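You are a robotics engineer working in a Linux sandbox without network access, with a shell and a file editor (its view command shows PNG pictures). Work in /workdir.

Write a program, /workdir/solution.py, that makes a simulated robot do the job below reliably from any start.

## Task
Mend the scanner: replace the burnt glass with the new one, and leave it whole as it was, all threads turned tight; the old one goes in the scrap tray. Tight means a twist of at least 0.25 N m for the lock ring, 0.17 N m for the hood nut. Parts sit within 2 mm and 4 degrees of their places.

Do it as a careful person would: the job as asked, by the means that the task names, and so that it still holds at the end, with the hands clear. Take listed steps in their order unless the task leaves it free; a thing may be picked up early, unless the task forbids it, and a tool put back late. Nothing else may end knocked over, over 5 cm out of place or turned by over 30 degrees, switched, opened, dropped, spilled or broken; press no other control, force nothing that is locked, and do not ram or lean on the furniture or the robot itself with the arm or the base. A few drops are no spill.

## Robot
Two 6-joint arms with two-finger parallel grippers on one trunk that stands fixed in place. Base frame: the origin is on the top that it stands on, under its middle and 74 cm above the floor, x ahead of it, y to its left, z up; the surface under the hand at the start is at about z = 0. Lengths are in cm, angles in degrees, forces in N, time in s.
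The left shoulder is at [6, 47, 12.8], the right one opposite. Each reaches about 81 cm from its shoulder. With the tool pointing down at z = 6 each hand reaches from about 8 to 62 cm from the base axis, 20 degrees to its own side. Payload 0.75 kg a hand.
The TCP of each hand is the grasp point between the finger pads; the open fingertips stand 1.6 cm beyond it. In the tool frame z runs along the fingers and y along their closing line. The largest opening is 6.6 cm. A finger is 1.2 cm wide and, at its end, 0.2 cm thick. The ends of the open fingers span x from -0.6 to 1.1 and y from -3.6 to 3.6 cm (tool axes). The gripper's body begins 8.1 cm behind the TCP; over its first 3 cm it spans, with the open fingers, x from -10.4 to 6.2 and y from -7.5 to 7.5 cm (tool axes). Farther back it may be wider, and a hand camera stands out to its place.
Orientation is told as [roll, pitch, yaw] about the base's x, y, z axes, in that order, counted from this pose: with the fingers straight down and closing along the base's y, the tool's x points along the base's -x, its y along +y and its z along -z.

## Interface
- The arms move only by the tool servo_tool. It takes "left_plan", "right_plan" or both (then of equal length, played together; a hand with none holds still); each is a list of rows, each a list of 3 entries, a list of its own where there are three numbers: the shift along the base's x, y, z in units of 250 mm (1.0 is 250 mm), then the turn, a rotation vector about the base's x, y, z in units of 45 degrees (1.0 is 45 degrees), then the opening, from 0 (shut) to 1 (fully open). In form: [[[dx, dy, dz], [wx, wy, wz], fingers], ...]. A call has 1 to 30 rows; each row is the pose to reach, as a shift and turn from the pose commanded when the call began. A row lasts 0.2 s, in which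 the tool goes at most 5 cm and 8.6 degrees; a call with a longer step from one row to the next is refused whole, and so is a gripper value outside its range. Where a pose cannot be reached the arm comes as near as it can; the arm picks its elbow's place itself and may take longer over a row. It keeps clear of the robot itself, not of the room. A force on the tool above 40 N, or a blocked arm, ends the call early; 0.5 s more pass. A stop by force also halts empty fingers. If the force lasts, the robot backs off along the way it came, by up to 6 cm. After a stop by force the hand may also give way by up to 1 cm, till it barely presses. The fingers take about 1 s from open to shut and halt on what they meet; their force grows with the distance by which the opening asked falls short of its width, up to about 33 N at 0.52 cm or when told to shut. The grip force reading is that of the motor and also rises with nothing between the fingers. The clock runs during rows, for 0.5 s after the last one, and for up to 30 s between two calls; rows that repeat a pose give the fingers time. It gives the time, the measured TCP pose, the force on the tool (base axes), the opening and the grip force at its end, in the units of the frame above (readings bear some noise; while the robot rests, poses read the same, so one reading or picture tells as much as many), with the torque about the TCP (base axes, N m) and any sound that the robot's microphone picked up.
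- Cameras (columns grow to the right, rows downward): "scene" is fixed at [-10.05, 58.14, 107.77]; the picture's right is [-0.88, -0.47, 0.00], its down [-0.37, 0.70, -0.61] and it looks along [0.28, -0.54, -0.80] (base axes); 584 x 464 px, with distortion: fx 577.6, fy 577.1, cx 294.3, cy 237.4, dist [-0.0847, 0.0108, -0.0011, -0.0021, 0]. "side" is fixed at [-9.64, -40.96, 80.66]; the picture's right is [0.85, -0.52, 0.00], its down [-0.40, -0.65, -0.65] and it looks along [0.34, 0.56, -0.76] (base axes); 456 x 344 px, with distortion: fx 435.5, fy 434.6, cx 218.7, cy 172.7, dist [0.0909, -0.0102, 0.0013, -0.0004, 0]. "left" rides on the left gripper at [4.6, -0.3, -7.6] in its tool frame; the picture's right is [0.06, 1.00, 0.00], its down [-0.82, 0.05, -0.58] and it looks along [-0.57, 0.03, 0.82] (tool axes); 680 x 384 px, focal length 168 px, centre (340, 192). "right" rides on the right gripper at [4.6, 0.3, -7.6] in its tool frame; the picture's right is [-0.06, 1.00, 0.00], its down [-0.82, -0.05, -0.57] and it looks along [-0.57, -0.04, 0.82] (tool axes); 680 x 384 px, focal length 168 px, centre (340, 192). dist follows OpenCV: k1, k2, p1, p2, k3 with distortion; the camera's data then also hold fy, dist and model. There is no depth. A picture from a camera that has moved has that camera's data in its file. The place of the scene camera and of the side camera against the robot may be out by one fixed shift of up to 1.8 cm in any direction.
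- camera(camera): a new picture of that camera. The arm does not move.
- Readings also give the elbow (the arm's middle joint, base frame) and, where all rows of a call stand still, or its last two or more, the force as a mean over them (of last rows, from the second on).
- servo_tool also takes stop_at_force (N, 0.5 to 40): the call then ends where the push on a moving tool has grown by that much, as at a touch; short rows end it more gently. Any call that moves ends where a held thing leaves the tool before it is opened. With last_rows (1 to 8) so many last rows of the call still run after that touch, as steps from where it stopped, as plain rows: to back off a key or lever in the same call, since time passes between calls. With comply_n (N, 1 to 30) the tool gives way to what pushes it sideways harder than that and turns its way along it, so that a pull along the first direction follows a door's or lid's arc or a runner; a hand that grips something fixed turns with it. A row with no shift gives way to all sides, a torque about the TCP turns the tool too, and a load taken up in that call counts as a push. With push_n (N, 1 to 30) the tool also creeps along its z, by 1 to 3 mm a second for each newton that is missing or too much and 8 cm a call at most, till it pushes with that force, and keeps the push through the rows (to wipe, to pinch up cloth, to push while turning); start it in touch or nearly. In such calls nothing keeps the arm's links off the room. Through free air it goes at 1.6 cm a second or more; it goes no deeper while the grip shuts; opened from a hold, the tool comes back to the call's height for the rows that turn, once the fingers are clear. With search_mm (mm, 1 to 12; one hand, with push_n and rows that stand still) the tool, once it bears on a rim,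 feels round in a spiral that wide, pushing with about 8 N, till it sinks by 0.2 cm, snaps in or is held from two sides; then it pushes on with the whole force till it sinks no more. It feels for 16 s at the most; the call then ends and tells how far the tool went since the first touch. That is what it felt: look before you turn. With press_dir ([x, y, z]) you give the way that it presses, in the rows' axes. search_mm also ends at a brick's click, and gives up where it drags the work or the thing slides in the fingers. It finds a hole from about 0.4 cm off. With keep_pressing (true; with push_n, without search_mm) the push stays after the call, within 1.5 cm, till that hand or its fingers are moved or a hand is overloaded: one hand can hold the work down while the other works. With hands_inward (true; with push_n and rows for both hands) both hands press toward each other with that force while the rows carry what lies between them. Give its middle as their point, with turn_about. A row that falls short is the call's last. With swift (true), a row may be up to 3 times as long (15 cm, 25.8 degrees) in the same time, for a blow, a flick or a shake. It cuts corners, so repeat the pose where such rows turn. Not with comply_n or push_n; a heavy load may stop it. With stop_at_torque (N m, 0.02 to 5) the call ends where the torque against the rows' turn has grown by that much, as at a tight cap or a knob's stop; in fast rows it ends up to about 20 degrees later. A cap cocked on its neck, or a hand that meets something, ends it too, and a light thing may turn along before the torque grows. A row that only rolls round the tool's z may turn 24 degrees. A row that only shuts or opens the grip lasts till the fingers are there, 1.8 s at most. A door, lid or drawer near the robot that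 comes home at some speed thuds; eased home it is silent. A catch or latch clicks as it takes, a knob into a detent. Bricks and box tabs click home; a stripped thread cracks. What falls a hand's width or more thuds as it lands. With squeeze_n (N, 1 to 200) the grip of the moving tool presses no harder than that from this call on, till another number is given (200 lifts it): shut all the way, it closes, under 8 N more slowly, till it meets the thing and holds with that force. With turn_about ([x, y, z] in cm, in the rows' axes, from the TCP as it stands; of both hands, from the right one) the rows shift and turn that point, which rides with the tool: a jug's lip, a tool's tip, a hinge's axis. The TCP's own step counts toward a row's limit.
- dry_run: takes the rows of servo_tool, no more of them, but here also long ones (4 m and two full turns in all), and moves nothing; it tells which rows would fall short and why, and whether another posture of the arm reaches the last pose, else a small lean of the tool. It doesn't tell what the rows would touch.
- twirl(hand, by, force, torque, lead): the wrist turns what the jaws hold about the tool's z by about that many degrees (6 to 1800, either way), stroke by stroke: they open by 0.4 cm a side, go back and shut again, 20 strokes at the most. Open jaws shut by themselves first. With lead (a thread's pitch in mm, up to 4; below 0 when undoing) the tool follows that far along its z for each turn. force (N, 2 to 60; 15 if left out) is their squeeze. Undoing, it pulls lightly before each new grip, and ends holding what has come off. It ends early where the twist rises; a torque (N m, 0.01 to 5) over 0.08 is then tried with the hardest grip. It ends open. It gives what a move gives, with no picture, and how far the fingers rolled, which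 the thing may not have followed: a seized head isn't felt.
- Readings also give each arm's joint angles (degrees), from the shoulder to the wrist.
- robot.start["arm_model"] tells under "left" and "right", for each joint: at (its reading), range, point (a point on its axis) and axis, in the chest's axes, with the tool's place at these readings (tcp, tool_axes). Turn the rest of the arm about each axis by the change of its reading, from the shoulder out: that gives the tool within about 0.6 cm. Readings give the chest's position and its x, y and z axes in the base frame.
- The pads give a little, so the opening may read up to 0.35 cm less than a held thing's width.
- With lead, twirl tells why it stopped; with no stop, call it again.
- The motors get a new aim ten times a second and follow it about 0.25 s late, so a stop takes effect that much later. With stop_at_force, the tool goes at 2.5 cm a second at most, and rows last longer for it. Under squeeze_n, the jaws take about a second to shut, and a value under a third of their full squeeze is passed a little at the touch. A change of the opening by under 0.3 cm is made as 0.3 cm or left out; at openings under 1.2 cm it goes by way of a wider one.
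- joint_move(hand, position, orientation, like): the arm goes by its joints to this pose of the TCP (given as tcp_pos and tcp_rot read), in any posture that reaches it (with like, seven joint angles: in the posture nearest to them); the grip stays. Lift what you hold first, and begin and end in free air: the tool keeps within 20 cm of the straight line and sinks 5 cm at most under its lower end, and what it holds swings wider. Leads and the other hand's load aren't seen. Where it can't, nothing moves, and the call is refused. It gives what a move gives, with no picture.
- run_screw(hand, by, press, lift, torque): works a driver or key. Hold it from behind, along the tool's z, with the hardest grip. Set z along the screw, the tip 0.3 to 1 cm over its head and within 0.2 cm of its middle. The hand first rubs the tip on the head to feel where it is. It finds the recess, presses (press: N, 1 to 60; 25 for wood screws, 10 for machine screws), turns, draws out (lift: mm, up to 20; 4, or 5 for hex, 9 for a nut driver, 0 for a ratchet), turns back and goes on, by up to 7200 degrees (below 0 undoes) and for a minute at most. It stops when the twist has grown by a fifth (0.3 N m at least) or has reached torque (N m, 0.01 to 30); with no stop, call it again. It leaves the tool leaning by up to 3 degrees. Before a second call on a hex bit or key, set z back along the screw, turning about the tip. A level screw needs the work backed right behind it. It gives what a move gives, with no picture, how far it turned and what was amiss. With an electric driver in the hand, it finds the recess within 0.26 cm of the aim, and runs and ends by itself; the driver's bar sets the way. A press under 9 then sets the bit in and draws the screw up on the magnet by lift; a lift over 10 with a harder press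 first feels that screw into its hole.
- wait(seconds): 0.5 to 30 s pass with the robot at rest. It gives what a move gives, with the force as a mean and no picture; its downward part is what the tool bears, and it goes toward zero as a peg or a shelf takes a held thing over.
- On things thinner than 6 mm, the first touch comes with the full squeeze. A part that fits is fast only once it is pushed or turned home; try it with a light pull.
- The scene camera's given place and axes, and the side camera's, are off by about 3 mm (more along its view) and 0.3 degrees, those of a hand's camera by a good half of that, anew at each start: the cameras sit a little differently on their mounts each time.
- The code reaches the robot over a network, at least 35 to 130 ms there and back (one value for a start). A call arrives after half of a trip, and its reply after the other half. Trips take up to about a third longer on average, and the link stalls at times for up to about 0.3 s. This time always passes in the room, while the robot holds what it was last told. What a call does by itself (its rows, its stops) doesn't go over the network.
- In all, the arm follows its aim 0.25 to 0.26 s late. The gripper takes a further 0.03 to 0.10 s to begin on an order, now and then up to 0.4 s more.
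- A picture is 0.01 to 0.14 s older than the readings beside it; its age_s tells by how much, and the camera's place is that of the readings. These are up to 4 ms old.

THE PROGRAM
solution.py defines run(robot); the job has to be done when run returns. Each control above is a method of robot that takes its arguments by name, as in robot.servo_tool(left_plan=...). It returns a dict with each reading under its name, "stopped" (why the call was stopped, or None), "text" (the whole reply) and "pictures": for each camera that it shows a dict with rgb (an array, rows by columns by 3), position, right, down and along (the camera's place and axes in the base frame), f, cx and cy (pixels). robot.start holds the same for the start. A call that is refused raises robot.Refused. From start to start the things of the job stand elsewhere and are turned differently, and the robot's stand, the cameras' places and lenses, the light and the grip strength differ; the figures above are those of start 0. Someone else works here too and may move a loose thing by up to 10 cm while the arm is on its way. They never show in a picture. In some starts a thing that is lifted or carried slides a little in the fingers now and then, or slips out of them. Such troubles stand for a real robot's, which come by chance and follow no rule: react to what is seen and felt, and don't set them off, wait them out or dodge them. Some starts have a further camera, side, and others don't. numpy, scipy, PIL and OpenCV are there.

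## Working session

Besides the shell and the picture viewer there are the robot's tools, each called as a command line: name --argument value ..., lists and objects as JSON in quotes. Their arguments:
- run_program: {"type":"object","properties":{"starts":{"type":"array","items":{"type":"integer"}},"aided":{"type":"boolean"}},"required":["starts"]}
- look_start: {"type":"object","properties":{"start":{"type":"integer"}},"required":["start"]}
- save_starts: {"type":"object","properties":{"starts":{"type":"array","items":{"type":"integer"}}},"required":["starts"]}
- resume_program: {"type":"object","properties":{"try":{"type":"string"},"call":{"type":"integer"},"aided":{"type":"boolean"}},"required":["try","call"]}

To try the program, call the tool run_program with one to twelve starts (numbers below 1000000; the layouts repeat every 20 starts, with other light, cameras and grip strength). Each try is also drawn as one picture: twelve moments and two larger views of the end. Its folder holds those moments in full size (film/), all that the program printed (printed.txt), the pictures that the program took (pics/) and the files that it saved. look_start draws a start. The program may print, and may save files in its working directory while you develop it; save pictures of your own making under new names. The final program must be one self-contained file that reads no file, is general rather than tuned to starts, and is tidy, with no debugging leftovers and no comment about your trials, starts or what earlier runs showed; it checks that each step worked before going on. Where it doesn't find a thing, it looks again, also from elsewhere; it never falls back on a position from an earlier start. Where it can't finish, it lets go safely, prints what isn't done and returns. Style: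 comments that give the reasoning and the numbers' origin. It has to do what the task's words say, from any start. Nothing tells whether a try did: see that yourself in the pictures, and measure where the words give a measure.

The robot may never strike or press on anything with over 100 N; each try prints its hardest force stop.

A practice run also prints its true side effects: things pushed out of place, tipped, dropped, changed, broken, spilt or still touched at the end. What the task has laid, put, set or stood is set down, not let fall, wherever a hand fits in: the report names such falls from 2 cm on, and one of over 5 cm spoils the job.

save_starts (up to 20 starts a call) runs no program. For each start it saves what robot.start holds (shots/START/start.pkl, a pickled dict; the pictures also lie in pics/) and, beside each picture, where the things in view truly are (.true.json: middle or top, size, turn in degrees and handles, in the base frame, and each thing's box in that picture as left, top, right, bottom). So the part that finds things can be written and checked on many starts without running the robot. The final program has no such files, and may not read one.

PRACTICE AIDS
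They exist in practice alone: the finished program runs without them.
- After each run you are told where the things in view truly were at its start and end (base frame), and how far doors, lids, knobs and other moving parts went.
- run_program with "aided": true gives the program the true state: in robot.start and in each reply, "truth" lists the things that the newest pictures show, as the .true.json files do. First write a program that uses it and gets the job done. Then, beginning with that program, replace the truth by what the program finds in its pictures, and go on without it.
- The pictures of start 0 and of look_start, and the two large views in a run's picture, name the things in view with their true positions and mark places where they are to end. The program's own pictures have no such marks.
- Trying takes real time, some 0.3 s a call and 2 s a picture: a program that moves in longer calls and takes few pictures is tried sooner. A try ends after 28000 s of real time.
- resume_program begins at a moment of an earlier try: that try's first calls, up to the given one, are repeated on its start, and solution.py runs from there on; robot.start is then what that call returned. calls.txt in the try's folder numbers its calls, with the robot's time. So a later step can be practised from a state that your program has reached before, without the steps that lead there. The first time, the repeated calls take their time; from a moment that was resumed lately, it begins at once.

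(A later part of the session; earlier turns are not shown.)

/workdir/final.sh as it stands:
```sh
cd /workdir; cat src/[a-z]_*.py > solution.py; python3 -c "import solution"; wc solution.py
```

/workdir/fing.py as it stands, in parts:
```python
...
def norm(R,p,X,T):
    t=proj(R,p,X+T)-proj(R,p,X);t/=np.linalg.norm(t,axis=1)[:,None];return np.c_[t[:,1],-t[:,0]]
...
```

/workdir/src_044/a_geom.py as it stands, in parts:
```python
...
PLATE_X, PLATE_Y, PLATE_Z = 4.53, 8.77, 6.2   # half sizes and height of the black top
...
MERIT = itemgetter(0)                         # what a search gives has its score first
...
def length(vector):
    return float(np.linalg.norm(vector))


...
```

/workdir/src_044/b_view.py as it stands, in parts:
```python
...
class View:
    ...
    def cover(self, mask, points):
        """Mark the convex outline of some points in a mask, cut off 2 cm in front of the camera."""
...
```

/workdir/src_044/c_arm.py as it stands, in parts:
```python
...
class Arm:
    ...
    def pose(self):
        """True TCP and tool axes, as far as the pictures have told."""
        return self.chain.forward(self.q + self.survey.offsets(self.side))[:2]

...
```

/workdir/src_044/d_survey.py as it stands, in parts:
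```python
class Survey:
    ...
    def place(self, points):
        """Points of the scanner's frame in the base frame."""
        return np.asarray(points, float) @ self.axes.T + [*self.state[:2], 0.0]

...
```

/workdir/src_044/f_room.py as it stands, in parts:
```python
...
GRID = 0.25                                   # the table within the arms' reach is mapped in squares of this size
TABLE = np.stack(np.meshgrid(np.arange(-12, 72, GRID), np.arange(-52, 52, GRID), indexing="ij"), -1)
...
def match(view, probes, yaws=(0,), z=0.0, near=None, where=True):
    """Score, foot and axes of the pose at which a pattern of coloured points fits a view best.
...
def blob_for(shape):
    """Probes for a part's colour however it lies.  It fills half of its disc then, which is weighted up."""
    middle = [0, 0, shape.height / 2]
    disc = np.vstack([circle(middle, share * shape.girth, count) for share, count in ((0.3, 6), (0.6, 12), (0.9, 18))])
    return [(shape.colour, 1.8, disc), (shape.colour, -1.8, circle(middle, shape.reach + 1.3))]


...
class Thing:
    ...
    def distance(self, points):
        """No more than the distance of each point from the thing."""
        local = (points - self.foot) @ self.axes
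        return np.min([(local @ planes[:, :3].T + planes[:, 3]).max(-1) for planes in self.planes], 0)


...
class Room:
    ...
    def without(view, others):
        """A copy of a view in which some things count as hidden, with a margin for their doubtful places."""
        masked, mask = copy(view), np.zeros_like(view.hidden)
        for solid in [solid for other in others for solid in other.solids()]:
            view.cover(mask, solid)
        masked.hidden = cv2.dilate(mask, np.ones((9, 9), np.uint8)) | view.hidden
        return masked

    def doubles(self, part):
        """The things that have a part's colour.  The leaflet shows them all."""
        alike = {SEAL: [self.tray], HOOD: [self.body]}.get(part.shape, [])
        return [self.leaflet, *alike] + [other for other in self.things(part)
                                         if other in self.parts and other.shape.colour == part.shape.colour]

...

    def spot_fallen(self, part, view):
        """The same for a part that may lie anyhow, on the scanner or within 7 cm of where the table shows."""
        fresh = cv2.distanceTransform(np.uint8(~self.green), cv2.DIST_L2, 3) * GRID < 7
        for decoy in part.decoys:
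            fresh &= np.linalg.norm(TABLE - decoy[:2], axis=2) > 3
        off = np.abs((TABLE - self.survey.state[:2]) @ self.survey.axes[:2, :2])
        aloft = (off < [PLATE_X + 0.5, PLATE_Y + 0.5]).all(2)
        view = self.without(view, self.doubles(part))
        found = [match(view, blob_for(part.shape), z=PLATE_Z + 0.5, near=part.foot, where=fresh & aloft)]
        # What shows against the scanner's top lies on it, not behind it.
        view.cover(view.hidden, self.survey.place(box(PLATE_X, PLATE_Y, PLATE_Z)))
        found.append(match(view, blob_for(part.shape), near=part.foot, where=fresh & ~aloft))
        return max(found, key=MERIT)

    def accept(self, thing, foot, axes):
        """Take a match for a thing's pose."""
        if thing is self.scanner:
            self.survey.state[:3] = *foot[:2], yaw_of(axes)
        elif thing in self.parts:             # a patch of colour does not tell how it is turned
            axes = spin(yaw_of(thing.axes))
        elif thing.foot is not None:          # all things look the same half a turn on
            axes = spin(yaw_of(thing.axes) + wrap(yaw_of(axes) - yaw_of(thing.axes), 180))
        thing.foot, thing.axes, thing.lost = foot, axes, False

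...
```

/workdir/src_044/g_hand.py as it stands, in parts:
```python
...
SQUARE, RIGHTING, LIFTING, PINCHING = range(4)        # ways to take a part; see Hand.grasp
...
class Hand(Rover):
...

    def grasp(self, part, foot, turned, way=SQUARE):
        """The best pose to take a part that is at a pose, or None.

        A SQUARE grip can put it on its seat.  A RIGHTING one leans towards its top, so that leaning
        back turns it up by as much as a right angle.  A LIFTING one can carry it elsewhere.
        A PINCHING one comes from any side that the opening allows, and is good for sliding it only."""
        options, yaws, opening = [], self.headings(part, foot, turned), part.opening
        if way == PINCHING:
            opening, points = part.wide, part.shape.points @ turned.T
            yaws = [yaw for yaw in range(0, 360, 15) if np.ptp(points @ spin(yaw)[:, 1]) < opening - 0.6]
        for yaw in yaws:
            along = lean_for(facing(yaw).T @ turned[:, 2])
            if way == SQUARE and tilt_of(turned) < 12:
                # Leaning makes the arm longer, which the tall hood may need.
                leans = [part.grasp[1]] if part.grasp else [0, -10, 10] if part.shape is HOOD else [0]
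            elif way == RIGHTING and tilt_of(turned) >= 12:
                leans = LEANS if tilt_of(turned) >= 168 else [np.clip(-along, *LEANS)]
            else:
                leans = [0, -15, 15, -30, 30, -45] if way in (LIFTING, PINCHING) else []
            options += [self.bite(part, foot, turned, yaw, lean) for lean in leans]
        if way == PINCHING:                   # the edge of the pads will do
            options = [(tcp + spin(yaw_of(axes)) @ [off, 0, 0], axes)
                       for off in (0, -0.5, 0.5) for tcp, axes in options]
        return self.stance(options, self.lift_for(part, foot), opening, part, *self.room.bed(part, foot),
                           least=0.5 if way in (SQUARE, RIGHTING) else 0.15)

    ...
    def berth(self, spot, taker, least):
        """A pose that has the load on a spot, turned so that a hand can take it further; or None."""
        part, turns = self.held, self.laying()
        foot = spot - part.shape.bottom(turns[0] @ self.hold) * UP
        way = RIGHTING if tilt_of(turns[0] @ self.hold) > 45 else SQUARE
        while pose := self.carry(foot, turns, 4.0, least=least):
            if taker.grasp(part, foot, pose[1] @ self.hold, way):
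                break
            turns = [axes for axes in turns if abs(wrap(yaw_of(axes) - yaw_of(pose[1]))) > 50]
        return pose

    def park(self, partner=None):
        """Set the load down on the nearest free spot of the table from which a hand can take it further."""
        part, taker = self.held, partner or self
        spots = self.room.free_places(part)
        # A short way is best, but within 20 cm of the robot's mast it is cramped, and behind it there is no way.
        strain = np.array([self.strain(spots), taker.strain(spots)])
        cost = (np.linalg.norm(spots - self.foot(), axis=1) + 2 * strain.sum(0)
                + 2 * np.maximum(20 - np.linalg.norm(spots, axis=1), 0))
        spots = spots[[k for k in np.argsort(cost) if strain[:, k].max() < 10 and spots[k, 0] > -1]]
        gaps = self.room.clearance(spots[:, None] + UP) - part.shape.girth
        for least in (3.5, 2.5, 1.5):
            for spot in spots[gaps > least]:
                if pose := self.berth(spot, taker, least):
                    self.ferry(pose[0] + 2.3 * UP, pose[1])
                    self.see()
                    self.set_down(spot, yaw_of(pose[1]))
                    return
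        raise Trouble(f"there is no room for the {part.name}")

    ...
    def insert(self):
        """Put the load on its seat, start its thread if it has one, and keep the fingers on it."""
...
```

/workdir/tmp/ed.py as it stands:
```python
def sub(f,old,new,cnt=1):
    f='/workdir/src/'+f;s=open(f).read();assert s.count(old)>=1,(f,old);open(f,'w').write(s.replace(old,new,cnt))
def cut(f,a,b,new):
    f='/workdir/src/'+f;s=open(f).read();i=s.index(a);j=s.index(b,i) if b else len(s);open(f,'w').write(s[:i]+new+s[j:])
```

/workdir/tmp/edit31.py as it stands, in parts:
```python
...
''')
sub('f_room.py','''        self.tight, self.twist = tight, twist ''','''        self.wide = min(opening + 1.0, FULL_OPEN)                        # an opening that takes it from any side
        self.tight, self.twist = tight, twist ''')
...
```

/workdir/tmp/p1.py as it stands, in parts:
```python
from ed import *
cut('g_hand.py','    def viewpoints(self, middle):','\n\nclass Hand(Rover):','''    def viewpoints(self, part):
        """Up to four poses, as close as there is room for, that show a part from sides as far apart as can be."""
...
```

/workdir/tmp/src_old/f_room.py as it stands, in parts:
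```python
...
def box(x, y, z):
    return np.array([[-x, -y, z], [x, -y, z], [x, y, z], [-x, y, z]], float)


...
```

```bash
cd /workdir/tmp; cat > p2.py <<'E'
from ed import *
cut('f_room.py','    def spot_fallen(self, part, view):','    def accept(self','''    def spot_fallen(self, part, view):
        """The same for a part that may lie anyhow, on the scanner or within 7 cm of where the table shows.

        The farther from its last known place, the less a patch of its colour counts."""
        fresh = cv2.distanceTransform(np.uint8(~self.green), cv2.DIST_L2, 3) * GRID < 7
        fresh &= self.walls.distance(np.insert(TABLE, 2, 0.0, 2)) > part.shape.girth
        for decoy in part.decoys:
            fresh &= np.linalg.norm(TABLE - decoy[:2], axis=2) > 3
        off = np.abs((TABLE - self.survey.state[:2]) @ self.survey.axes[:2, :2])
        aloft = (off < [PLATE_X + 0.5, PLATE_Y + 0.5]).all(2)
        view = self.without(view, self.doubles(part))
        found = [match(view, blob_for(part.shape), z=PLATE_Z + 0.5, near=part.foot, where=fresh & aloft)]
        # What shows against the scanner's top lies on it, not behind it.
        view.cover(view.hidden, self.survey.place(box(PLATE_X, PLATE_Y, PLATE_Z)))
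        found.append(match(view, blob_for(part.shape), near=part.foot, where=fresh & ~aloft))
        return max(((min(score, 1.2) - 0.01 * length((foot - part.foot)[:2]), foot, axes)
                    for score, foot, axes in found), key=MERIT)

''')
sub('g_hand.py','def grasp(self, part, foot, turned, way=SQUARE):\n        """The best pose to take a part that is at a pose, or None.','def grasp(self, part, foot, turned, way=SQUARE, spare=0.0):\n        """The best pose to take a part that is at a pose, with some room to spare; or None.')
sub('g_hand.py','least=0.5 if way in (SQUARE, RIGHTING) else 0.15)','least=spare + (0.5 if way in (SQUARE, RIGHTING) else 0.15))')
sub('g_hand.py','if taker.grasp(part, foot, pose[1] @ self.hold, way):','if taker.grasp(part, foot, pose[1] @ self.hold, way, spare=1.0):')
sub('g_hand.py','''        # A short way is best, but within 20 cm of the robot's mast it is cramped, and behind it there is no way.
        strain = np.array([self.strain(spots), taker.strain(spots)])
        cost = (np.linalg.norm(spots - self.foot(), axis=1) + 2 * strain.sum(0)
                + 2 * np.maximum(20 - np.linalg.norm(spots, axis=1), 0))
        spots = spots[[k for k in np.argsort(cost) if strain[:, k].max() < 10 and spots[k, 0] > -1]]
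''','''        # A short way is best, though not back to where it was taken.  Within 20 cm of the
        # robot's mast it is cramped, and behind it there is no way.
        way = np.linalg.norm((spots - self.foot())[:, :2], axis=1)
        strain = np.array([self.strain(spots), taker.strain(spots)])
        cost = way + 2 * strain.sum(0) + 2 * np.maximum(20 - np.linalg.norm(spots, axis=1), 0)
        spots = spots[[k for k in np.argsort(cost) if way[k] > 2 and strain[:, k].max() < 10 and spots[k, 0] > -1]]
''')
E
python3 p2.py; cd ..; ./final.sh; grep -h " spot \(hood\|seal\|lock\|burnt\)" runs/04[1234]*/log.txt | cut -c1-120 | awk '{print}' | head -70
```

```text
  2154  14206 112845 solution.py
554  spot hood nut 1.7 [31.75 22.25  0.  ] 0 TRUE [32.1 22.4  1.2] tilt 90 yaw -103.0
491  spot hood nut 1.69 [ 8.5  20.25  0.  ] 0 TRUE [ 7.4 20.3  1.4] tilt 0 yaw 165.0
601  spot hood nut 1.75 [19.75 26.    0.  ] 0 TRUE [18.6 25.9  1.4] tilt 0 yaw -27.0
224  spot seal ring 0.76 [9. 2. 0.] 0 TRUE [8.  2.4 0.5] tilt 180 yaw 21.0
73  spot hood nut 1.75 [28. 13.  0.] 0 TRUE [27.4 13.7  1.4] tilt 0 yaw -23.0
558  spot hood nut 1.65 [24.75 19.    0.  ] 0 TRUE [25.2 19.6  1.4] tilt 0 yaw -22.0
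582  spot hood nut 1.77 [26.75 15.75  0.  ] 0 TRUE [26.9 16.5  1.4] tilt 0 yaw -11.0
367  spot seal ring 1.26 [ 5.75 26.75  0.  ] 0 TRUE [ 6.5 27.   0.5] tilt 0 yaw -155.0
449  spot hood 1.36 [ 3.25 28.    0.  ] 0 TRUE [ 4.3 28.6  3.2] tilt 0 yaw -135.0
183  spot hood 1.63 [9.25 4.25 0.  ] 0 TRUE [8.4 5.4 3.3] tilt 90 yaw -103.0
497  spot hood 1.61 [9.25 4.5  0.  ] 0 TRUE [8.4 5.4 3.3] tilt 90 yaw -103.0
563  spot hood 1.45 [7.75 4.   0.  ] 0 TRUE [7.7 4.4 3.3] tilt 90 yaw -72.0
591  spot hood 1.52 [8.25 4.   0.  ] 0 TRUE [7.7 4.4 3.3] tilt 90 yaw -72.0
619  spot hood 1.51 [8.5  4.25 0.  ] 0 TRUE [7.7 4.4 3.3] tilt 90 yaw -72.0
654  spot hood 1.46 [8.  3.5 0. ] 0 TRUE [7.7 4.4 3.3] tilt 90 yaw -72.0
163  spot hood 1.77 [12.75  9.5   6.7 ] 0 TRUE [12.3 10.1 10.7] tilt 41 yaw -90.0
193  spot hood 1.51 [13.5  10.75  6.7 ] 0 TRUE [12.3 10.1 10.7] tilt 41 yaw -90.0
403  spot burnt glass 1.26 [ 8.  -5.5  0. ] 0 TRUE [ 8.3 -5.4  0.8] tilt 0 yaw -115.0
149  spot hood nut 1.63 [ 34.5 -13.5   0. ] 0 TRUE [ 35.5 -13.    1.4] tilt 180 yaw -1.0
556  spot hood nut 0.0 [29.25 -9.25  6.7 ] 0 TRUE [17.7  0.6  1.2] tilt 90 yaw 69.0
558  spot hood nut 1.49 [16.75  0.75  0.  ] 0 TRUE [17.7  0.6  1.2] tilt 90 yaw 69.0
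742  spot hood nut 1.59 [26.75 13.5   0.  ] 0 TRUE [27.7 13.6  1. ] tilt 71 yaw 98.0
329  spot lock ring 1.52 [16.75 17.    0.  ] 0 TRUE [16.1 16.8  1.3] tilt 0 yaw 164.0
158  spot hood nut 1.77 [ 24.5  -17.25   0.  ] 0 TRUE [ 24.2 -16.8   1.4] tilt 0 yaw 89.0
574  spot hood nut 1.61 [19.   23.75  0.  ] 0 TRUE [18.6 24.8  1.2] tilt 90 yaw 157.0
506  spot hood nut 1.77 [25.5  21.25  0.  ] 0 TRUE [24.7 21.8  1.4] tilt 0 yaw 152.0
157  spot hood 1.66 [ 65.75 -44.     0.  ] 0 TRUE [24.4 -0.1  9.4] tilt 0 yaw -90.0
161  spot hood 1.57 [ 67.5 -46.5   0. ] 0 TRUE [24.4 -0.1  9.4] tilt 0 yaw -90.0
164  spot hood 1.49 [23.25 -1.    6.7 ] 0 TRUE [24.4 -0.1  9.4] tilt 0 yaw -90.0
490  spot hood 1.22 [12.   12.25  0.  ] 0 TRUE [12.  12.5  3.2] tilt 0 yaw -103.0
528  spot hood 1.29 [11.75 14.75  0.  ] 0 TRUE [12.2 12.8  3.2] tilt 0 yaw -102.0
```

```bash
cd /workdir/tmp; cat > p3.py <<'E'
from ed import *
sub('f_room.py','''        return max(((min(score, 1.2) - 0.01 * length((foot - part.foot)[:2]), foot, axes)
                    for score, foot, axes in found), key=MERIT)
''','''        return max(((score - 0.02 * length((foot - part.foot)[:2]), foot, axes) for score, foot, axes in found),
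                   key=MERIT)
''')
E
python3 p3.py; cd ..; ./final.sh; cd tmp; (timeout 570 python3 mock.py > m1.txt 2>&1 &); timeout 570 python3 mock2.py 0 1 2 3 4 5 6 7 8 9 10 11 12 13 14 15 16 17 18 19 > m2.txt 2>&1; cat m1.txt m2.txt
```

```text
  2154  14205 112834 solution.py
0 175 1553 7
1 175 1529 8
2 175 1579 9
3 183 1562 8
4 182 1681 7
5 173 1611 7
6 185 1671 8
7 176 1646 7
8 180 1729 8
9 177 1565 8
10 186 1721 12
11 180 1601 11
12 183 1522 8
13 175 1629 7
14 175 1547 6
15 181 1651 8
16 190 1755 10
17 181 1566 7
18 181 1667 7
19 177 1592 9
0 burnt0:1 new90:3 seal90:2 lock180:3 hood0:1 hood90:3 hood90:2
1 burnt0:1 new0:1 seal90:3 lock90:3 hood0:1 hood90:3 hood180:3
2 burnt90:4['there is no room for the burnt glass'] new0:1 seal180:3 lock90:2 hood0:1 hood90:2 hood90:2
3 burnt0:1 new90:3 seal90:2 lock90:2 hood180:3 hood180:3 hood90:2
4 burnt0:1 new0:1 seal180:3 lock180:3 hood180:3 hood90:2 hood90:2
5 burnt90:4['there is no room for the burnt glass'] new0:1 seal180:3 lock90:3 hood180:3 hood90:2 hood180:3
6 burnt0:2 new0:1 seal180:3 lock90:3 hood180:3 hood90:2 hood90:2
7 burnt0:2 new0:1 seal90:2 lock90:2 hood180:3 hood90:3 hood180:3
8 burnt90:2 new0:1 seal90:3 lock90:2 hood0:1 hood180:3 hood90:3
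9 burnt90:2['the burnt glass is hard to get at'] new90:2 seal90:2 lock90:3 hood180:3 hood180:3 hood180:3
10 burnt90:2 new90:2 seal90:3 lock90:2['the lock ring is hard to get at'] hood0:2 hood90:3 hood90:2
11 burnt90:2['the burnt glass is hard to get at'] new0:1 seal90:2 lock180:3 hood0:1 hood90:2 hood180:3
12 burnt0:0FAIL[ 7.42  5.64 -0.  ]['the burnt glass is hard to get at'] new90:3 seal180:3 lock90:3 hood180:3 hood180:3 hood180:3
13 burnt0:2 new0:1 seal90:3 lock90:2 hood180:3 hood90:2 hood90:3
14 burnt90:2['the burnt glass is hard to get at'] new90:2 seal90:3 lock90:3 hood0:1 hood180:3 hood90:3
15 burnt0:1 new90:3 seal90:3 lock90:3 hood0:1 hood180:3 hood90:3
16 burnt0:2 new90:2 seal180:3 lock90:2 hood180:3 hood180:3 hood90:3
17 burnt90:2 new90:3 seal90:2 lock90:3 hood0:1 hood180:3 hood90:3
18 burnt90:2['the burnt glass is hard to get at'] new0:1 seal90:3 lock90:3 hood180:3 hood180:3 hood180:3
19 burnt0:2 new90:3 seal180:3 lock90:2 hood180:3 hood90:3['the hood nut is hard to get at'] hood90:3
```

```bash
cd /workdir; ./final.sh; awk 'length>120' solution.py; python3 -m pyflakes solution.py 2>&1 | head; rm -rf src_045; cp -r src src_045; md5sum solution.py
```

```text
  2154  14205 112834 solution.py
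            """The best middle and axes at one tilt.  The leaders are drawn again, at the size that their place gives."""
python3.13: No module named pyflakes
0b7b1e9f433c560394844ed35390e190  solution.py
```

run_program --starts '[146,147,148,149,150,151,152,153,154,155,156,157]'

```text
start 146: the program ran to its end; ended at 1040 s after 621 calls; force stops 0; side effects: none; picture: runs/045_start146/film.png
truly, at the start (base frame, cm): new glass middle [11.7, 22.7, 0.8], turned -103.0 degrees; seal ring middle [29.5, 10.0, 8.8], turned -90.0 degrees; air hood middle [29.5, 10.0, 9.4], turned -90.0 degrees; lock ring middle [29.5, 10.0, 8.3], turned -90.0 degrees; hood nut middle [29.5, 17.0, 8.0], turned -90.0 degrees; hood nut middle [29.5, 3.0, 8.0], turned -90.0 degrees; burnt glass middle [29.5, 10.0, 8.0], turned -90.0 degrees; scrap tray top [31.3, -20.1, 0.4], turned -111.0 degrees; leaflet middle [53.4, 23.9, 13.3], turned -71.0 degrees; scrap tray middle [31.3, -20.1, 1.3], turned -111.0 degrees
truly, at the end (base frame, cm): new glass middle [29.5, 10.0, 8.0], turned -29.0 degrees; air hood middle [29.6, 10.1, 9.4], turned -90.0 degrees; lock ring middle [29.5, 10.0, 8.3], turned 11.0 degrees; hood nut middle [29.5, 17.0, 8.0], turned 134.0 degrees; hood nut middle [29.5, 3.0, 8.0], turned 172.0 degrees; burnt glass middle [31.1, -20.0, 1.2], turned -165.0 degrees; scrap tray top [31.3, -20.1, 0.4], turned -111.0 degrees; leaflet middle [53.4, 23.9, 13.3], turned -71.0 degrees; scrap tray middle [31.3, -20.1, 1.3], turned -111.0 degrees
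Setback: the fingers do not hold the burnt glass
The scanner is mended.

start 147: the program ran to its end; ended at 1208 s after 769 calls; force stops 0; side effects: none; picture: runs/045_start147/film.png
truly, at the start (base frame, cm): new glass middle [20.5, 9.0, 0.8], turned -71.0 degrees; seal ring middle [29.5, 5.0, 8.8], turned -90.0 degrees; air hood middle [29.5, 5.0, 9.4], turned -90.0 degrees; lock ring middle [29.5, 5.0, 8.3], turned -90.0 degrees; hood nut middle [29.5, 12.0, 8.0], turned -90.0 degrees; hood nut middle [29.5, -2.0, 8.0], turned -90.0 degrees; burnt glass middle [29.5, 5.0, 8.0], turned -90.0 degrees; scrap tray top [29.6, -16.6, 0.4], turned -148.0 degrees; scrap tray middle [29.6, -16.6, 1.3], turned -148.0 degrees; leaflet middle [54.4, 18.3, 13.3], turned -91.0 degrees
truly, at the end (base frame, cm): new glass middle [29.6, 5.0, 8.0], turned 63.0 degrees; seal ring middle [29.6, 5.0, 8.8], turned 75.0 degrees; air hood middle [29.5, 5.1, 9.4], turned -90.0 degrees; lock ring middle [29.5, 5.0, 8.3], turned 1.0 degrees; hood nut middle [29.5, 12.0, 8.0], turned -56.0 degrees; hood nut middle [29.5, -2.0, 8.0], turned 175.0 degrees; burnt glass middle [29.9, -16.6, 1.2], turned -15.0 degrees; scrap tray top [29.7, -16.6, 0.4], turned -148.0 degrees; leaflet middle [54.4, 18.3, 13.3], turned -91.0 degrees; scrap tray middle [29.7, -16.6, 1.3], turned -148.0 degrees
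Setback: the hood nut is not where it was
The scanner is mended.

start 148: the program ran to its end; ended at 1049 s after 647 calls; force stops 0; side effects: none; picture: runs/045_start148/film.png
truly, at the start (base frame, cm): new glass middle [21.2, 16.2, 0.8], turned 74.0 degrees; seal ring middle [19.5, 0.0, 8.8], turned -90.0 degrees; air hood middle [19.5, 0.0, 9.4], turned -90.0 degrees; lock ring middle [19.5, 0.0, 8.3], turned -90.0 degrees; hood nut middle [19.5, 7.0, 8.0], turned -90.0 degrees; hood nut middle [19.5, -7.0, 8.0], turned -90.0 degrees; burnt glass middle [19.5, 0.0, 8.0], turned -90.0 degrees; scrap tray top [19.9, -31.1, 0.4], turned -78.0 degrees; leaflet middle [45.0, 1.1, 13.3], turned -81.0 degrees; scrap tray middle [19.9, -31.1, 1.3], turned -78.0 degrees
truly, at the end (base frame, cm): new glass middle [19.6, 0.0, 8.0], turned 120.0 degrees; seal ring middle [19.6, 0.0, 8.8], turned -15.0 degrees; air hood middle [19.5, 0.1, 9.4], turned -90.0 degrees; lock ring middle [19.5, 0.0, 8.3], turned 25.0 degrees; hood nut middle [19.5, 7.0, 8.0], turned -144.0 degrees; hood nut middle [19.5, -7.0, 8.0], turned -108.0 degrees; burnt glass middle [20.1, -31.1, 1.2], turned -90.0 degrees; scrap tray top [19.9, -31.1, 0.4], turned -78.0 degrees; scrap tray middle [19.9, -31.1, 1.3], turned -78.0 degrees
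The scanner is mended.

start 149: the program ran to its end; ended at 1071 s after 648 calls; force stops 0; side effects: none; picture: runs/045_start149/film.png
truly, at the start (base frame, cm): new glass middle [13.0, 32.7, 0.8], turned 48.0 degrees; seal ring middle [14.5, 5.0, 8.8], turned -90.0 degrees; air hood middle [14.5, 5.0, 9.4], turned -90.0 degrees; lock ring middle [14.5, 5.0, 8.3], turned -90.0 degrees; hood nut middle [14.5, 12.0, 8.0], turned -90.0 degrees; hood nut middle [14.5, -2.0, 8.0], turned -90.0 degrees; burnt glass middle [14.5, 5.0, 8.0], turned -90.0 degrees; scrap tray top [25.9, -21.2, 0.4], turned -92.0 degrees; leaflet middle [43.0, 20.2, 13.3], turned -87.0 degrees; scrap tray middle [25.9, -21.2, 1.3], turned -92.0 degrees
truly, at the end (base frame, cm): new glass middle [14.5, 5.0, 8.0], turned 63.0 degrees; seal ring middle [14.5, 5.1, 8.8], turned -46.0 degrees; air hood middle [14.6, 4.9, 9.4], turned -90.0 degrees; lock ring middle [14.5, 5.0, 8.3], turned 103.0 degrees; hood nut middle [14.5, 12.0, 8.0], turned -173.0 degrees; hood nut middle [14.5, -2.0, 8.0], turned 90.0 degrees; burnt glass middle [26.2, -21.2, 1.2], turned -77.0 degrees; scrap tray top [25.9, -21.2, 0.4], turned -92.0 degrees; leaflet middle [43.0, 20.2, 13.3], turned -87.0 degrees; scrap tray middle [25.9, -21.2, 1.3], turned -92.0 degrees
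Setback: stopped in row 5 (left hand): the held thing left the tool; the commanded pose is now the measured one
The scanner is mended.

start 150: the program ran to its end; ended at 1279 s after 821 calls; force stops 0; side effects: none; picture: runs/045_start150/film.png
truly, at the start (base frame, cm): new glass middle [0.9, 19.3, 0.8], turned -155.0 degrees; air hood middle [14.5, 10.0, 9.4], turned -90.0 degrees; lock ring middle [14.5, 10.0, 8.3], turned -90.0 degrees; hood nut middle [14.5, 17.0, 8.0], turned -90.0 degrees; hood nut middle [14.5, 3.0, 8.0], turned -90.0 degrees; burnt glass middle [14.5, 10.0, 8.0], turned -90.0 degrees; scrap tray top [29.4, -18.3, 0.4], turned -104.0 degrees; leaflet middle [39.5, 13.8, 13.3], turned -94.0 degrees; scrap tray middle [29.4, -18.3, 1.3], turned -104.0 degrees
truly, at the end (base frame, cm): new glass middle [14.5, 9.9, 8.0], turned -95.0 degrees; air hood middle [14.5, 10.1, 9.4], turned -90.0 degrees; lock ring middle [14.5, 10.0, 8.3], turned -32.0 degrees; hood nut middle [14.5, 17.0, 8.0], turned 12.0 degrees; hood nut middle [14.5, 3.0, 8.0], turned -85.0 degrees; burnt glass middle [29.2, -18.0, 1.2], turned -15.0 degrees; scrap tray top [29.4, -18.2, 0.4], turned -104.0 degrees; leaflet middle [39.5, 13.8, 13.3], turned -94.0 degrees; scrap tray middle [29.4, -18.2, 1.3], turned -104.0 degrees
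Setback: stopped in row 5 (left hand): the held thing left the tool; the commanded pose is now the measured one
The scanner is mended.

start 151: the program ran to its end; ended at 1108 s after 656 calls; force stops 0; side effects: none; picture: runs/045_start151/film.png
truly, at the start (base frame, cm): new glass middle [14.8, 26.6, 0.8], turned -142.0 degrees; air hood middle [14.5, 10.0, 9.4], turned -90.0 degrees; lock ring middle [14.5, 10.0, 8.3], turned -90.0 degrees; hood nut middle [14.5, 17.0, 8.0], turned -90.0 degrees; hood nut middle [14.5, 3.0, 8.0], turned -90.0 degrees; burnt glass middle [14.5, 10.0, 8.0], turned -90.0 degrees; scrap tray top [29.9, -21.3, 0.4], turned -110.0 degrees; leaflet middle [38.7, 15.7, 13.3], turned -101.0 degrees; scrap tray middle [29.9, -21.3, 1.3], turned -110.0 degrees
truly, at the end (base frame, cm): new glass middle [14.5, 10.0, 8.0], turned -97.0 degrees; air hood middle [14.5, 10.1, 9.4], turned -90.0 degrees; lock ring middle [14.5, 10.0, 8.3], turned -35.0 degrees; hood nut middle [14.5, 17.0, 8.0], turned 123.0 degrees; hood nut middle [14.5, 3.0, 8.0], turned 160.0 degrees; burnt glass middle [29.9, -21.3, 1.2], turned -151.0 degrees; scrap tray top [30.0, -21.2, 0.4], turned -109.0 degrees; leaflet middle [38.7, 15.7, 13.3], turned -101.0 degrees; scrap tray middle [30.0, -21.2, 1.3], turned -109.0 degrees
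The scanner is mended.

start 152: the program ran to its end; ended at 1108 s after 681 calls; force stops 0; side effects: none; picture: runs/045_start152/film.png
truly, at the start (base frame, cm): new glass middle [23.7, 34.9, 0.8], turned -151.0 degrees; seal ring middle [14.5, 10.0, 8.8], turned -90.0 degrees; air hood middle [14.5, 10.0, 9.4], turned -90.0 degrees; lock ring middle [14.5, 10.0, 8.3], turned -90.0 degrees; hood nut middle [14.5, 17.0, 8.0], turned -90.0 degrees; hood nut middle [14.5, 3.0, 8.0], turned -90.0 degrees; burnt glass middle [14.5, 10.0, 8.0], turned -90.0 degrees; scrap tray top [31.3, -21.8, 0.4], turned -77.0 degrees; leaflet middle [43.6, 24.8, 13.3], turned -91.0 degrees; scrap tray middle [31.3, -21.8, 1.3], turned -77.0 degrees
truly, at the end (base frame, cm): new glass middle [14.5, 10.1, 8.0], turned -38.0 degrees; seal ring middle [14.5, 10.1, 8.8], turned -45.0 degrees; air hood middle [14.6, 10.0, 9.4], turned -90.0 degrees; lock ring middle [14.5, 10.0, 8.3], turned 153.0 degrees; hood nut middle [14.5, 17.0, 8.0], turned -29.0 degrees; hood nut middle [14.5, 3.0, 8.0], turned 169.0 degrees; burnt glass middle [31.4, -21.5, 1.2], turned -165.0 degrees; scrap tray top [31.3, -21.8, 0.4], turned -77.0 degrees; leaflet middle [43.6, 24.8, 13.3], turned -91.0 degrees; scrap tray middle [31.3, -21.8, 1.3], turned -77.0 degrees
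Setback: the new glass is not where it was
The scanner is mended.

start 153: the program ran to its end; ended at 1047 s after 591 calls; force stops 0; side effects: none; picture: runs/045_start153/film.png
truly, at the start (base frame, cm): new glass middle [31.8, 33.8, 0.8], turned 56.0 degrees; seal ring middle [24.5, 5.0, 8.8], turned -90.0 degrees; air hood middle [24.5, 5.0, 9.4], turned -90.0 degrees; lock ring middle [24.5, 5.0, 8.3], turned -90.0 degrees; hood nut middle [24.5, 12.0, 8.0], turned -90.0 degrees; hood nut middle [24.5, -2.0, 8.0], turned -90.0 degrees; burnt glass middle [24.5, 5.0, 8.0], turned -90.0 degrees; scrap tray top [43.0, -14.1, 0.4], turned -122.0 degrees; leaflet middle [46.8, 18.8, 13.3], turned -89.0 degrees; scrap tray middle [43.0, -14.1, 1.3], turned -122.0 degrees
truly, at the end (base frame, cm): new glass middle [24.6, 5.0, 8.0], turned 161.0 degrees; seal ring middle [24.5, 5.1, 8.8], turned 103.0 degrees; air hood middle [24.5, 5.0, 9.4], turned -90.0 degrees; lock ring middle [24.5, 5.0, 8.3], turned 58.0 degrees; hood nut middle [24.5, 12.0, 8.0], turned -46.0 degrees; hood nut middle [24.5, -2.0, 8.0], turned -16.0 degrees; burnt glass middle [43.1, -14.1, 1.2], turned -104.0 degrees; scrap tray top [43.0, -14.1, 0.4], turned -122.0 degrees; leaflet middle [46.8, 18.8, 13.3], turned -89.0 degrees; scrap tray middle [43.0, -14.1, 1.3], turned -122.0 degrees
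The scanner is mended.

start 154: the program ran to its end; ended at 1062 s after 624 calls; force stops 0; side effects: none; picture: runs/045_start154/film.png
truly, at the start (base frame, cm): new glass middle [27.0, 27.0, 0.8], turned -175.0 degrees; seal ring middle [34.5, 0.0, 8.8], turned -90.0 degrees; air hood middle [34.5, 0.0, 9.4], turned -90.0 degrees; lock ring middle [34.5, 0.0, 8.3], turned -90.0 degrees; hood nut middle [34.5, 7.0, 8.0], turned -90.0 degrees; hood nut middle [34.5, -7.0, 8.0], turned -90.0 degrees; burnt glass middle [34.5, 0.0, 8.0], turned -90.0 degrees; scrap tray top [47.3, -32.2, 0.4], turned -80.0 degrees; leaflet middle [60.5, 7.3, 13.3], turned -96.0 degrees; scrap tray middle [47.3, -32.2, 1.3], turned -80.0 degrees
truly, at the end (base frame, cm): new glass middle [34.5, 0.0, 8.0], turned -178.0 degrees; seal ring middle [34.4, 0.0, 8.8], turned -76.0 degrees; air hood middle [34.5, 0.0, 9.4], turned -90.0 degrees; lock ring middle [34.5, 0.0, 8.3], turned 49.0 degrees; hood nut middle [34.5, 7.0, 8.0], turned -58.0 degrees; hood nut middle [34.5, -7.0, 8.0], turned -10.0 degrees; burnt glass middle [47.6, -32.4, 1.2], turned -118.0 degrees; scrap tray top [47.4, -32.2, 0.4], turned -80.0 degrees; scrap tray middle [47.4, -32.2, 1.3], turned -80.0 degrees
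The scanner is mended.

start 155: the program ran to its end; ended at 1002 s after 560 calls; force stops 0; side effects: none; picture: runs/045_start155/film.png
truly, at the start (base frame, cm): new glass middle [13.9, 1.8, 0.8], turned -151.0 degrees; seal ring middle [24.5, 0.0, 8.8], turned -90.0 degrees; air hood middle [24.5, 0.0, 9.4], turned -90.0 degrees; lock ring middle [24.5, 0.0, 8.3], turned -90.0 degrees; hood nut middle [24.5, 7.0, 8.0], turned -90.0 degrees; hood nut middle [24.5, -7.0, 8.0], turned -90.0 degrees; burnt glass middle [24.5, 0.0, 8.0], turned -90.0 degrees; scrap tray top [27.9, -19.0, 0.4], turned -93.0 degrees; scrap tray middle [27.9, -19.0, 1.3], turned -93.0 degrees; leaflet middle [55.1, 4.2, 13.3], turned -91.0 degrees
truly, at the end (base frame, cm): new glass middle [24.6, 0.0, 8.0], turned 148.0 degrees; seal ring middle [24.6, 0.0, 8.8], turned 30.0 degrees; air hood middle [24.6, 0.0, 9.4], turned -90.0 degrees; lock ring middle [24.5, 0.0, 8.3], turned 14.0 degrees; hood nut middle [24.5, 7.0, 8.0], turned -38.0 degrees; hood nut middle [24.5, -7.0, 8.0], turned 74.0 degrees; burnt glass middle [28.1, -19.1, 1.2], turned -88.0 degrees; scrap tray top [27.9, -19.0, 0.4], turned -93.0 degrees; scrap tray middle [27.9, -19.0, 1.3], turned -93.0 degrees
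The scanner is mended.

start 156: the program ran to its end; ended at 1222 s after 712 calls; force stops 0; side effects: none; picture: runs/045_start156/film.png
truly, at the start (base frame, cm): new glass middle [4.0, 12.8, 0.8], turned -156.0 degrees; air hood middle [19.5, 10.0, 9.4], turned -90.0 degrees; lock ring middle [19.5, 10.0, 8.3], turned -90.0 degrees; hood nut middle [19.5, 17.0, 8.0], turned -90.0 degrees; hood nut middle [19.5, 3.0, 8.0], turned -90.0 degrees; burnt glass middle [19.5, 10.0, 8.0], turned -90.0 degrees; scrap tray top [17.1, -11.9, 0.4], turned -58.0 degrees; leaflet middle [43.7, 20.5, 13.3], turned -73.0 degrees
truly, at the end (base frame, cm): new glass middle [19.6, 10.0, 8.0], turned 54.0 degrees; air hood middle [19.6, 10.1, 9.4], turned -90.0 degrees; lock ring middle [19.5, 10.0, 8.3], turned -72.0 degrees; hood nut middle [19.5, 17.0, 8.0], turned -39.0 degrees; hood nut middle [19.5, 3.0, 8.0], turned -172.0 degrees; burnt glass middle [17.4, -11.8, 1.2], turned -60.0 degrees; scrap tray top [17.1, -11.8, 0.4], turned -58.0 degrees; leaflet middle [43.7, 20.5, 13.3], turned -73.0 degrees
Setback: the hood nut is not where it was
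The scanner is mended.

start 157: the program ran to its end; ended at 1019 s after 583 calls; force stops 0; side effects: none; picture: runs/045_start157/film.png
truly, at the start (base frame, cm): new glass middle [11.1, 15.4, 0.8], turned -43.0 degrees; seal ring middle [24.5, 10.0, 8.8], turned -90.0 degrees; air hood middle [24.5, 10.0, 9.4], turned -90.0 degrees; lock ring middle [24.5, 10.0, 8.3], turned -90.0 degrees; hood nut middle [24.5, 17.0, 8.0], turned -90.0 degrees; hood nut middle [24.5, 3.0, 8.0], turned -90.0 degrees; burnt glass middle [24.5, 10.0, 8.0], turned -90.0 degrees; scrap tray top [19.9, -22.5, 0.4], turned -70.0 degrees; leaflet middle [52.5, 17.5, 13.3], turned -84.0 degrees; scrap tray middle [19.9, -22.5, 1.3], turned -70.0 degrees
truly, at the end (base frame, cm): new glass middle [24.5, 10.0, 8.0], turned 1.0 degrees; seal ring middle [24.4, 10.1, 8.8], turned 180.0 degrees; air hood middle [24.4, 10.1, 9.4], turned -90.0 degrees; lock ring middle [24.5, 10.0, 8.3], turned -48.0 degrees; hood nut middle [24.5, 17.0, 8.0], turned -40.0 degrees; hood nut middle [24.5, 3.0, 8.0], turned 162.0 degrees; burnt glass middle [19.6, -22.2, 1.2], turned -148.0 degrees; scrap tray top [20.0, -22.5, 0.4], turned -70.0 degrees; leaflet middle [52.5, 17.5, 13.3], turned -84.0 degrees; scrap tray middle [20.0, -22.5, 1.3], turned -70.0 degrees
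The scanner is mended.
```

```bash
cd /workdir; ls runs/045_start150 | head; sed -n 1,5p runs/045_start150/calls.txt; tail -30 runs/045_start150/calls.txt; cat tmp/tw.py; cd tmp; python3 tw.py 044 lock; python3 tw.py 044 hood
```

```text
calls.txt
film
film.png
pics
printed.txt
solution.py
1 0.1 s camera
2 0.3 s camera
3 0.5 s dry_run
4 2.1 s servo_tool
5 2.2 s dry_run
792 1201.6 s servo_tool
793 1202.7 s servo_tool
794 1203.7 s servo_tool
795 1204.7 s servo_tool
796 1206.1 s servo_tool
797 1212.9 s servo_tool
798 1214.4 s servo_tool
799 1217.6 s servo_tool
800 1218.6 s servo_tool
801 1219.6 s servo_tool
802 1220.7 s servo_tool
803 1222.1 s servo_tool
804 1230.5 s servo_tool
805 1231.9 s servo_tool
806 1235.3 s servo_tool
807 1236.3 s servo_tool
808 1237.7 s servo_tool
809 1249.9 s servo_tool
810 1255.2 s servo_tool
811 1256.0 s servo_tool
812 1256.8 s servo_tool
813 1257.7 s servo_tool
814 1258.5 s servo_tool
815 1259.9 s servo_tool
816 1261.6 s servo_tool
817 1268.3 s servo_tool
818 1271.1 s servo_tool
819 1274.7 s servo_tool
820 1274.8 s camera
821 1278.5 s servo_tool
import sys,re,glob
for f in sorted(glob.glob(f'/workdir/runs/{sys.argv[1]}_*/log.txt')):
    L=[l for l in open(f).read().split('\n')]
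    out=[];cur=None
    for l in L:
        m=re.match(r'\d+ +tighten \w (.*) t=',l)
        if m: cur=[m.group(1)];out.append(cur)
        if '=====' in l: cur=None
        m=re.search(r'turn (\S+) (True|False) roll (\S+) tw (\S+)',l)
        if m and cur is not None and (m.group(2)=='True' or m.group(1)=='-4'): cur.append(('S' if m.group(2)=='True' else '')+m.group(4)+'@'+str(round(float(m.group(3)))))
    for c in out:
        if c[0].startswith(sys.argv[2]): print(f.split('/')[-2],*c)
044_start128 lock ring S-0.19@145 0.2@142 0.27@138 0.33@134 0.36@130 0.48@127 0.55@123
044_start131 lock ring S-0.13@149 0.2@146 0.26@142 0.3@139 0.4@135 0.43@131 0.51@127
044_start136 lock ring S-0.2@136 0.22@133 0.25@129 0.34@125 0.47@121 0.55@118
044_start137 lock ring S-0.17@134 0.21@132 0.26@128 0.32@124 0.36@120 0.47@116 0.59@113
044_start138 lock ring S-0.14@132 0.2@129 0.29@125 0.35@122 0.41@118 0.55@114
044_start139 lock ring S-0.15@137 0.2@134 0.25@130 0.37@126 0.45@123 0.56@119
044_start140 lock ring S-0.14@132 0.18@129 0.26@125 0.27@122 0.38@118 0.47@114 0.56@110
044_start141 lock ring S-0.16@83 0.16@81 0.24@77 0.31@73 0.38@69 0.42@65 0.57@62
044_start142 lock ring S-0.13@146 0.23@143 0.23@140 0.28@136 0.36@132 0.48@128 0.59@124
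044_start143 lock ring S-0.21@125 0.21@123 0.26@119 0.35@115 0.47@111 0.55@108
044_start144 lock ring S-0.18@138 0.17@135 0.28@131 0.33@127 0.37@123 0.46@119 0.58@115
044_start145 lock ring S-0.24@151 0.27@149 0.31@145 0.41@141 0.43@137 0.58@133
044_start128 hood nut S-0.21@138 0.22@136 0.29@132 0.33@128 0.25@124 0.24@120 0.33@116 0.36@112
044_start128 hood nut S-0.16@-90 0.19@-93 0.26@-97 0.29@-101 0.29@-105 0.31@-109 0.39@-113
044_start131 hood nut S-0.09@15 0.17@12 0.18@8 0.23@4 0.31@0 0.29@-4 0.19@-8 0.32@-12 0.33@-15 0.39@-19
044_start131 hood nut S-0.23@-95 0.28@-97 0.34@-101 0.45@-105
044_start136 hood nut S-0.25@-8 0.34@-11 0.19@-15 0.28@-19 0.34@-23 0.4@-27
044_start136 hood nut S-0.24@-103 0.31@-106 0.34@-109 0.36@-114
044_start137 hood nut S-0.17@-15 0.28@-17 0.33@-21 0.22@-26 0.24@-30 0.36@-33 0.38@-37
044_start137 hood nut S-0.18@-112 0.3@-114 0.35@-118 0.3@-122 0.24@-127 0.31@-131 0.4@-134
044_start138 hood nut S-0.15@155 0.24@153 0.36@149 0.37@145
044_start138 hood nut S-0.16@-105 0.26@-108 0.3@-111 0.3@-116 0.23@-120 0.29@-123 0.34@-127 0.48@-131
044_start139 hood nut S-0.14@133 0.22@130 0.24@126 0.34@122 0.36@118
044_start139 hood nut S-0.21@-102 0.31@-105 0.39@-108
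044_start140 hood nut S-0.16@146 0.23@143 0.3@139 0.34@135 0.42@132
044_start140 hood nut S-0.24@-109 0.33@-111 0.31@-115 0.29@-119 0.28@-123 0.36@-127 0.41@-131
044_start141 hood nut S-0.13@149 0.24@146 0.29@142 0.38@138 0.33@134
044_start141 hood nut S-0.23@-92 0.32@-94 0.3@-98 0.22@-102 0.33@-106 0.39@-110
044_start142 hood nut S-0.12@143 0.18@140 0.23@136 0.28@132 0.31@128 0.38@125
044_start142 hood nut S-0.2@-93 0.27@-96 0.28@-100 0.39@-103 0.44@-108
044_start143 hood nut S-0.22@-14 0.36@-16 0.27@-21 0.3@-24 0.36@-28 0.4@-32
044_start143 hood nut S-0.14@-117 0.3@-119 0.37@-123 0.41@-126
044_start144 hood nut S-0.17@150 0.23@148 0.29@144 0.32@140 0.4@136
044_start144 hood nut S-0.18@-106 0.26@-108 0.33@-112 0.38@-116
044_start145 hood nut S-0.14@145 0.2@142 0.25@138 0.3@134 0.31@130 0.31@126 0.27@122 0.36@118 0.4@114
044_start145 hood nut S-0.21@-86 0.28@-89 0.33@-93 0.26@-97 0.46@-101
```

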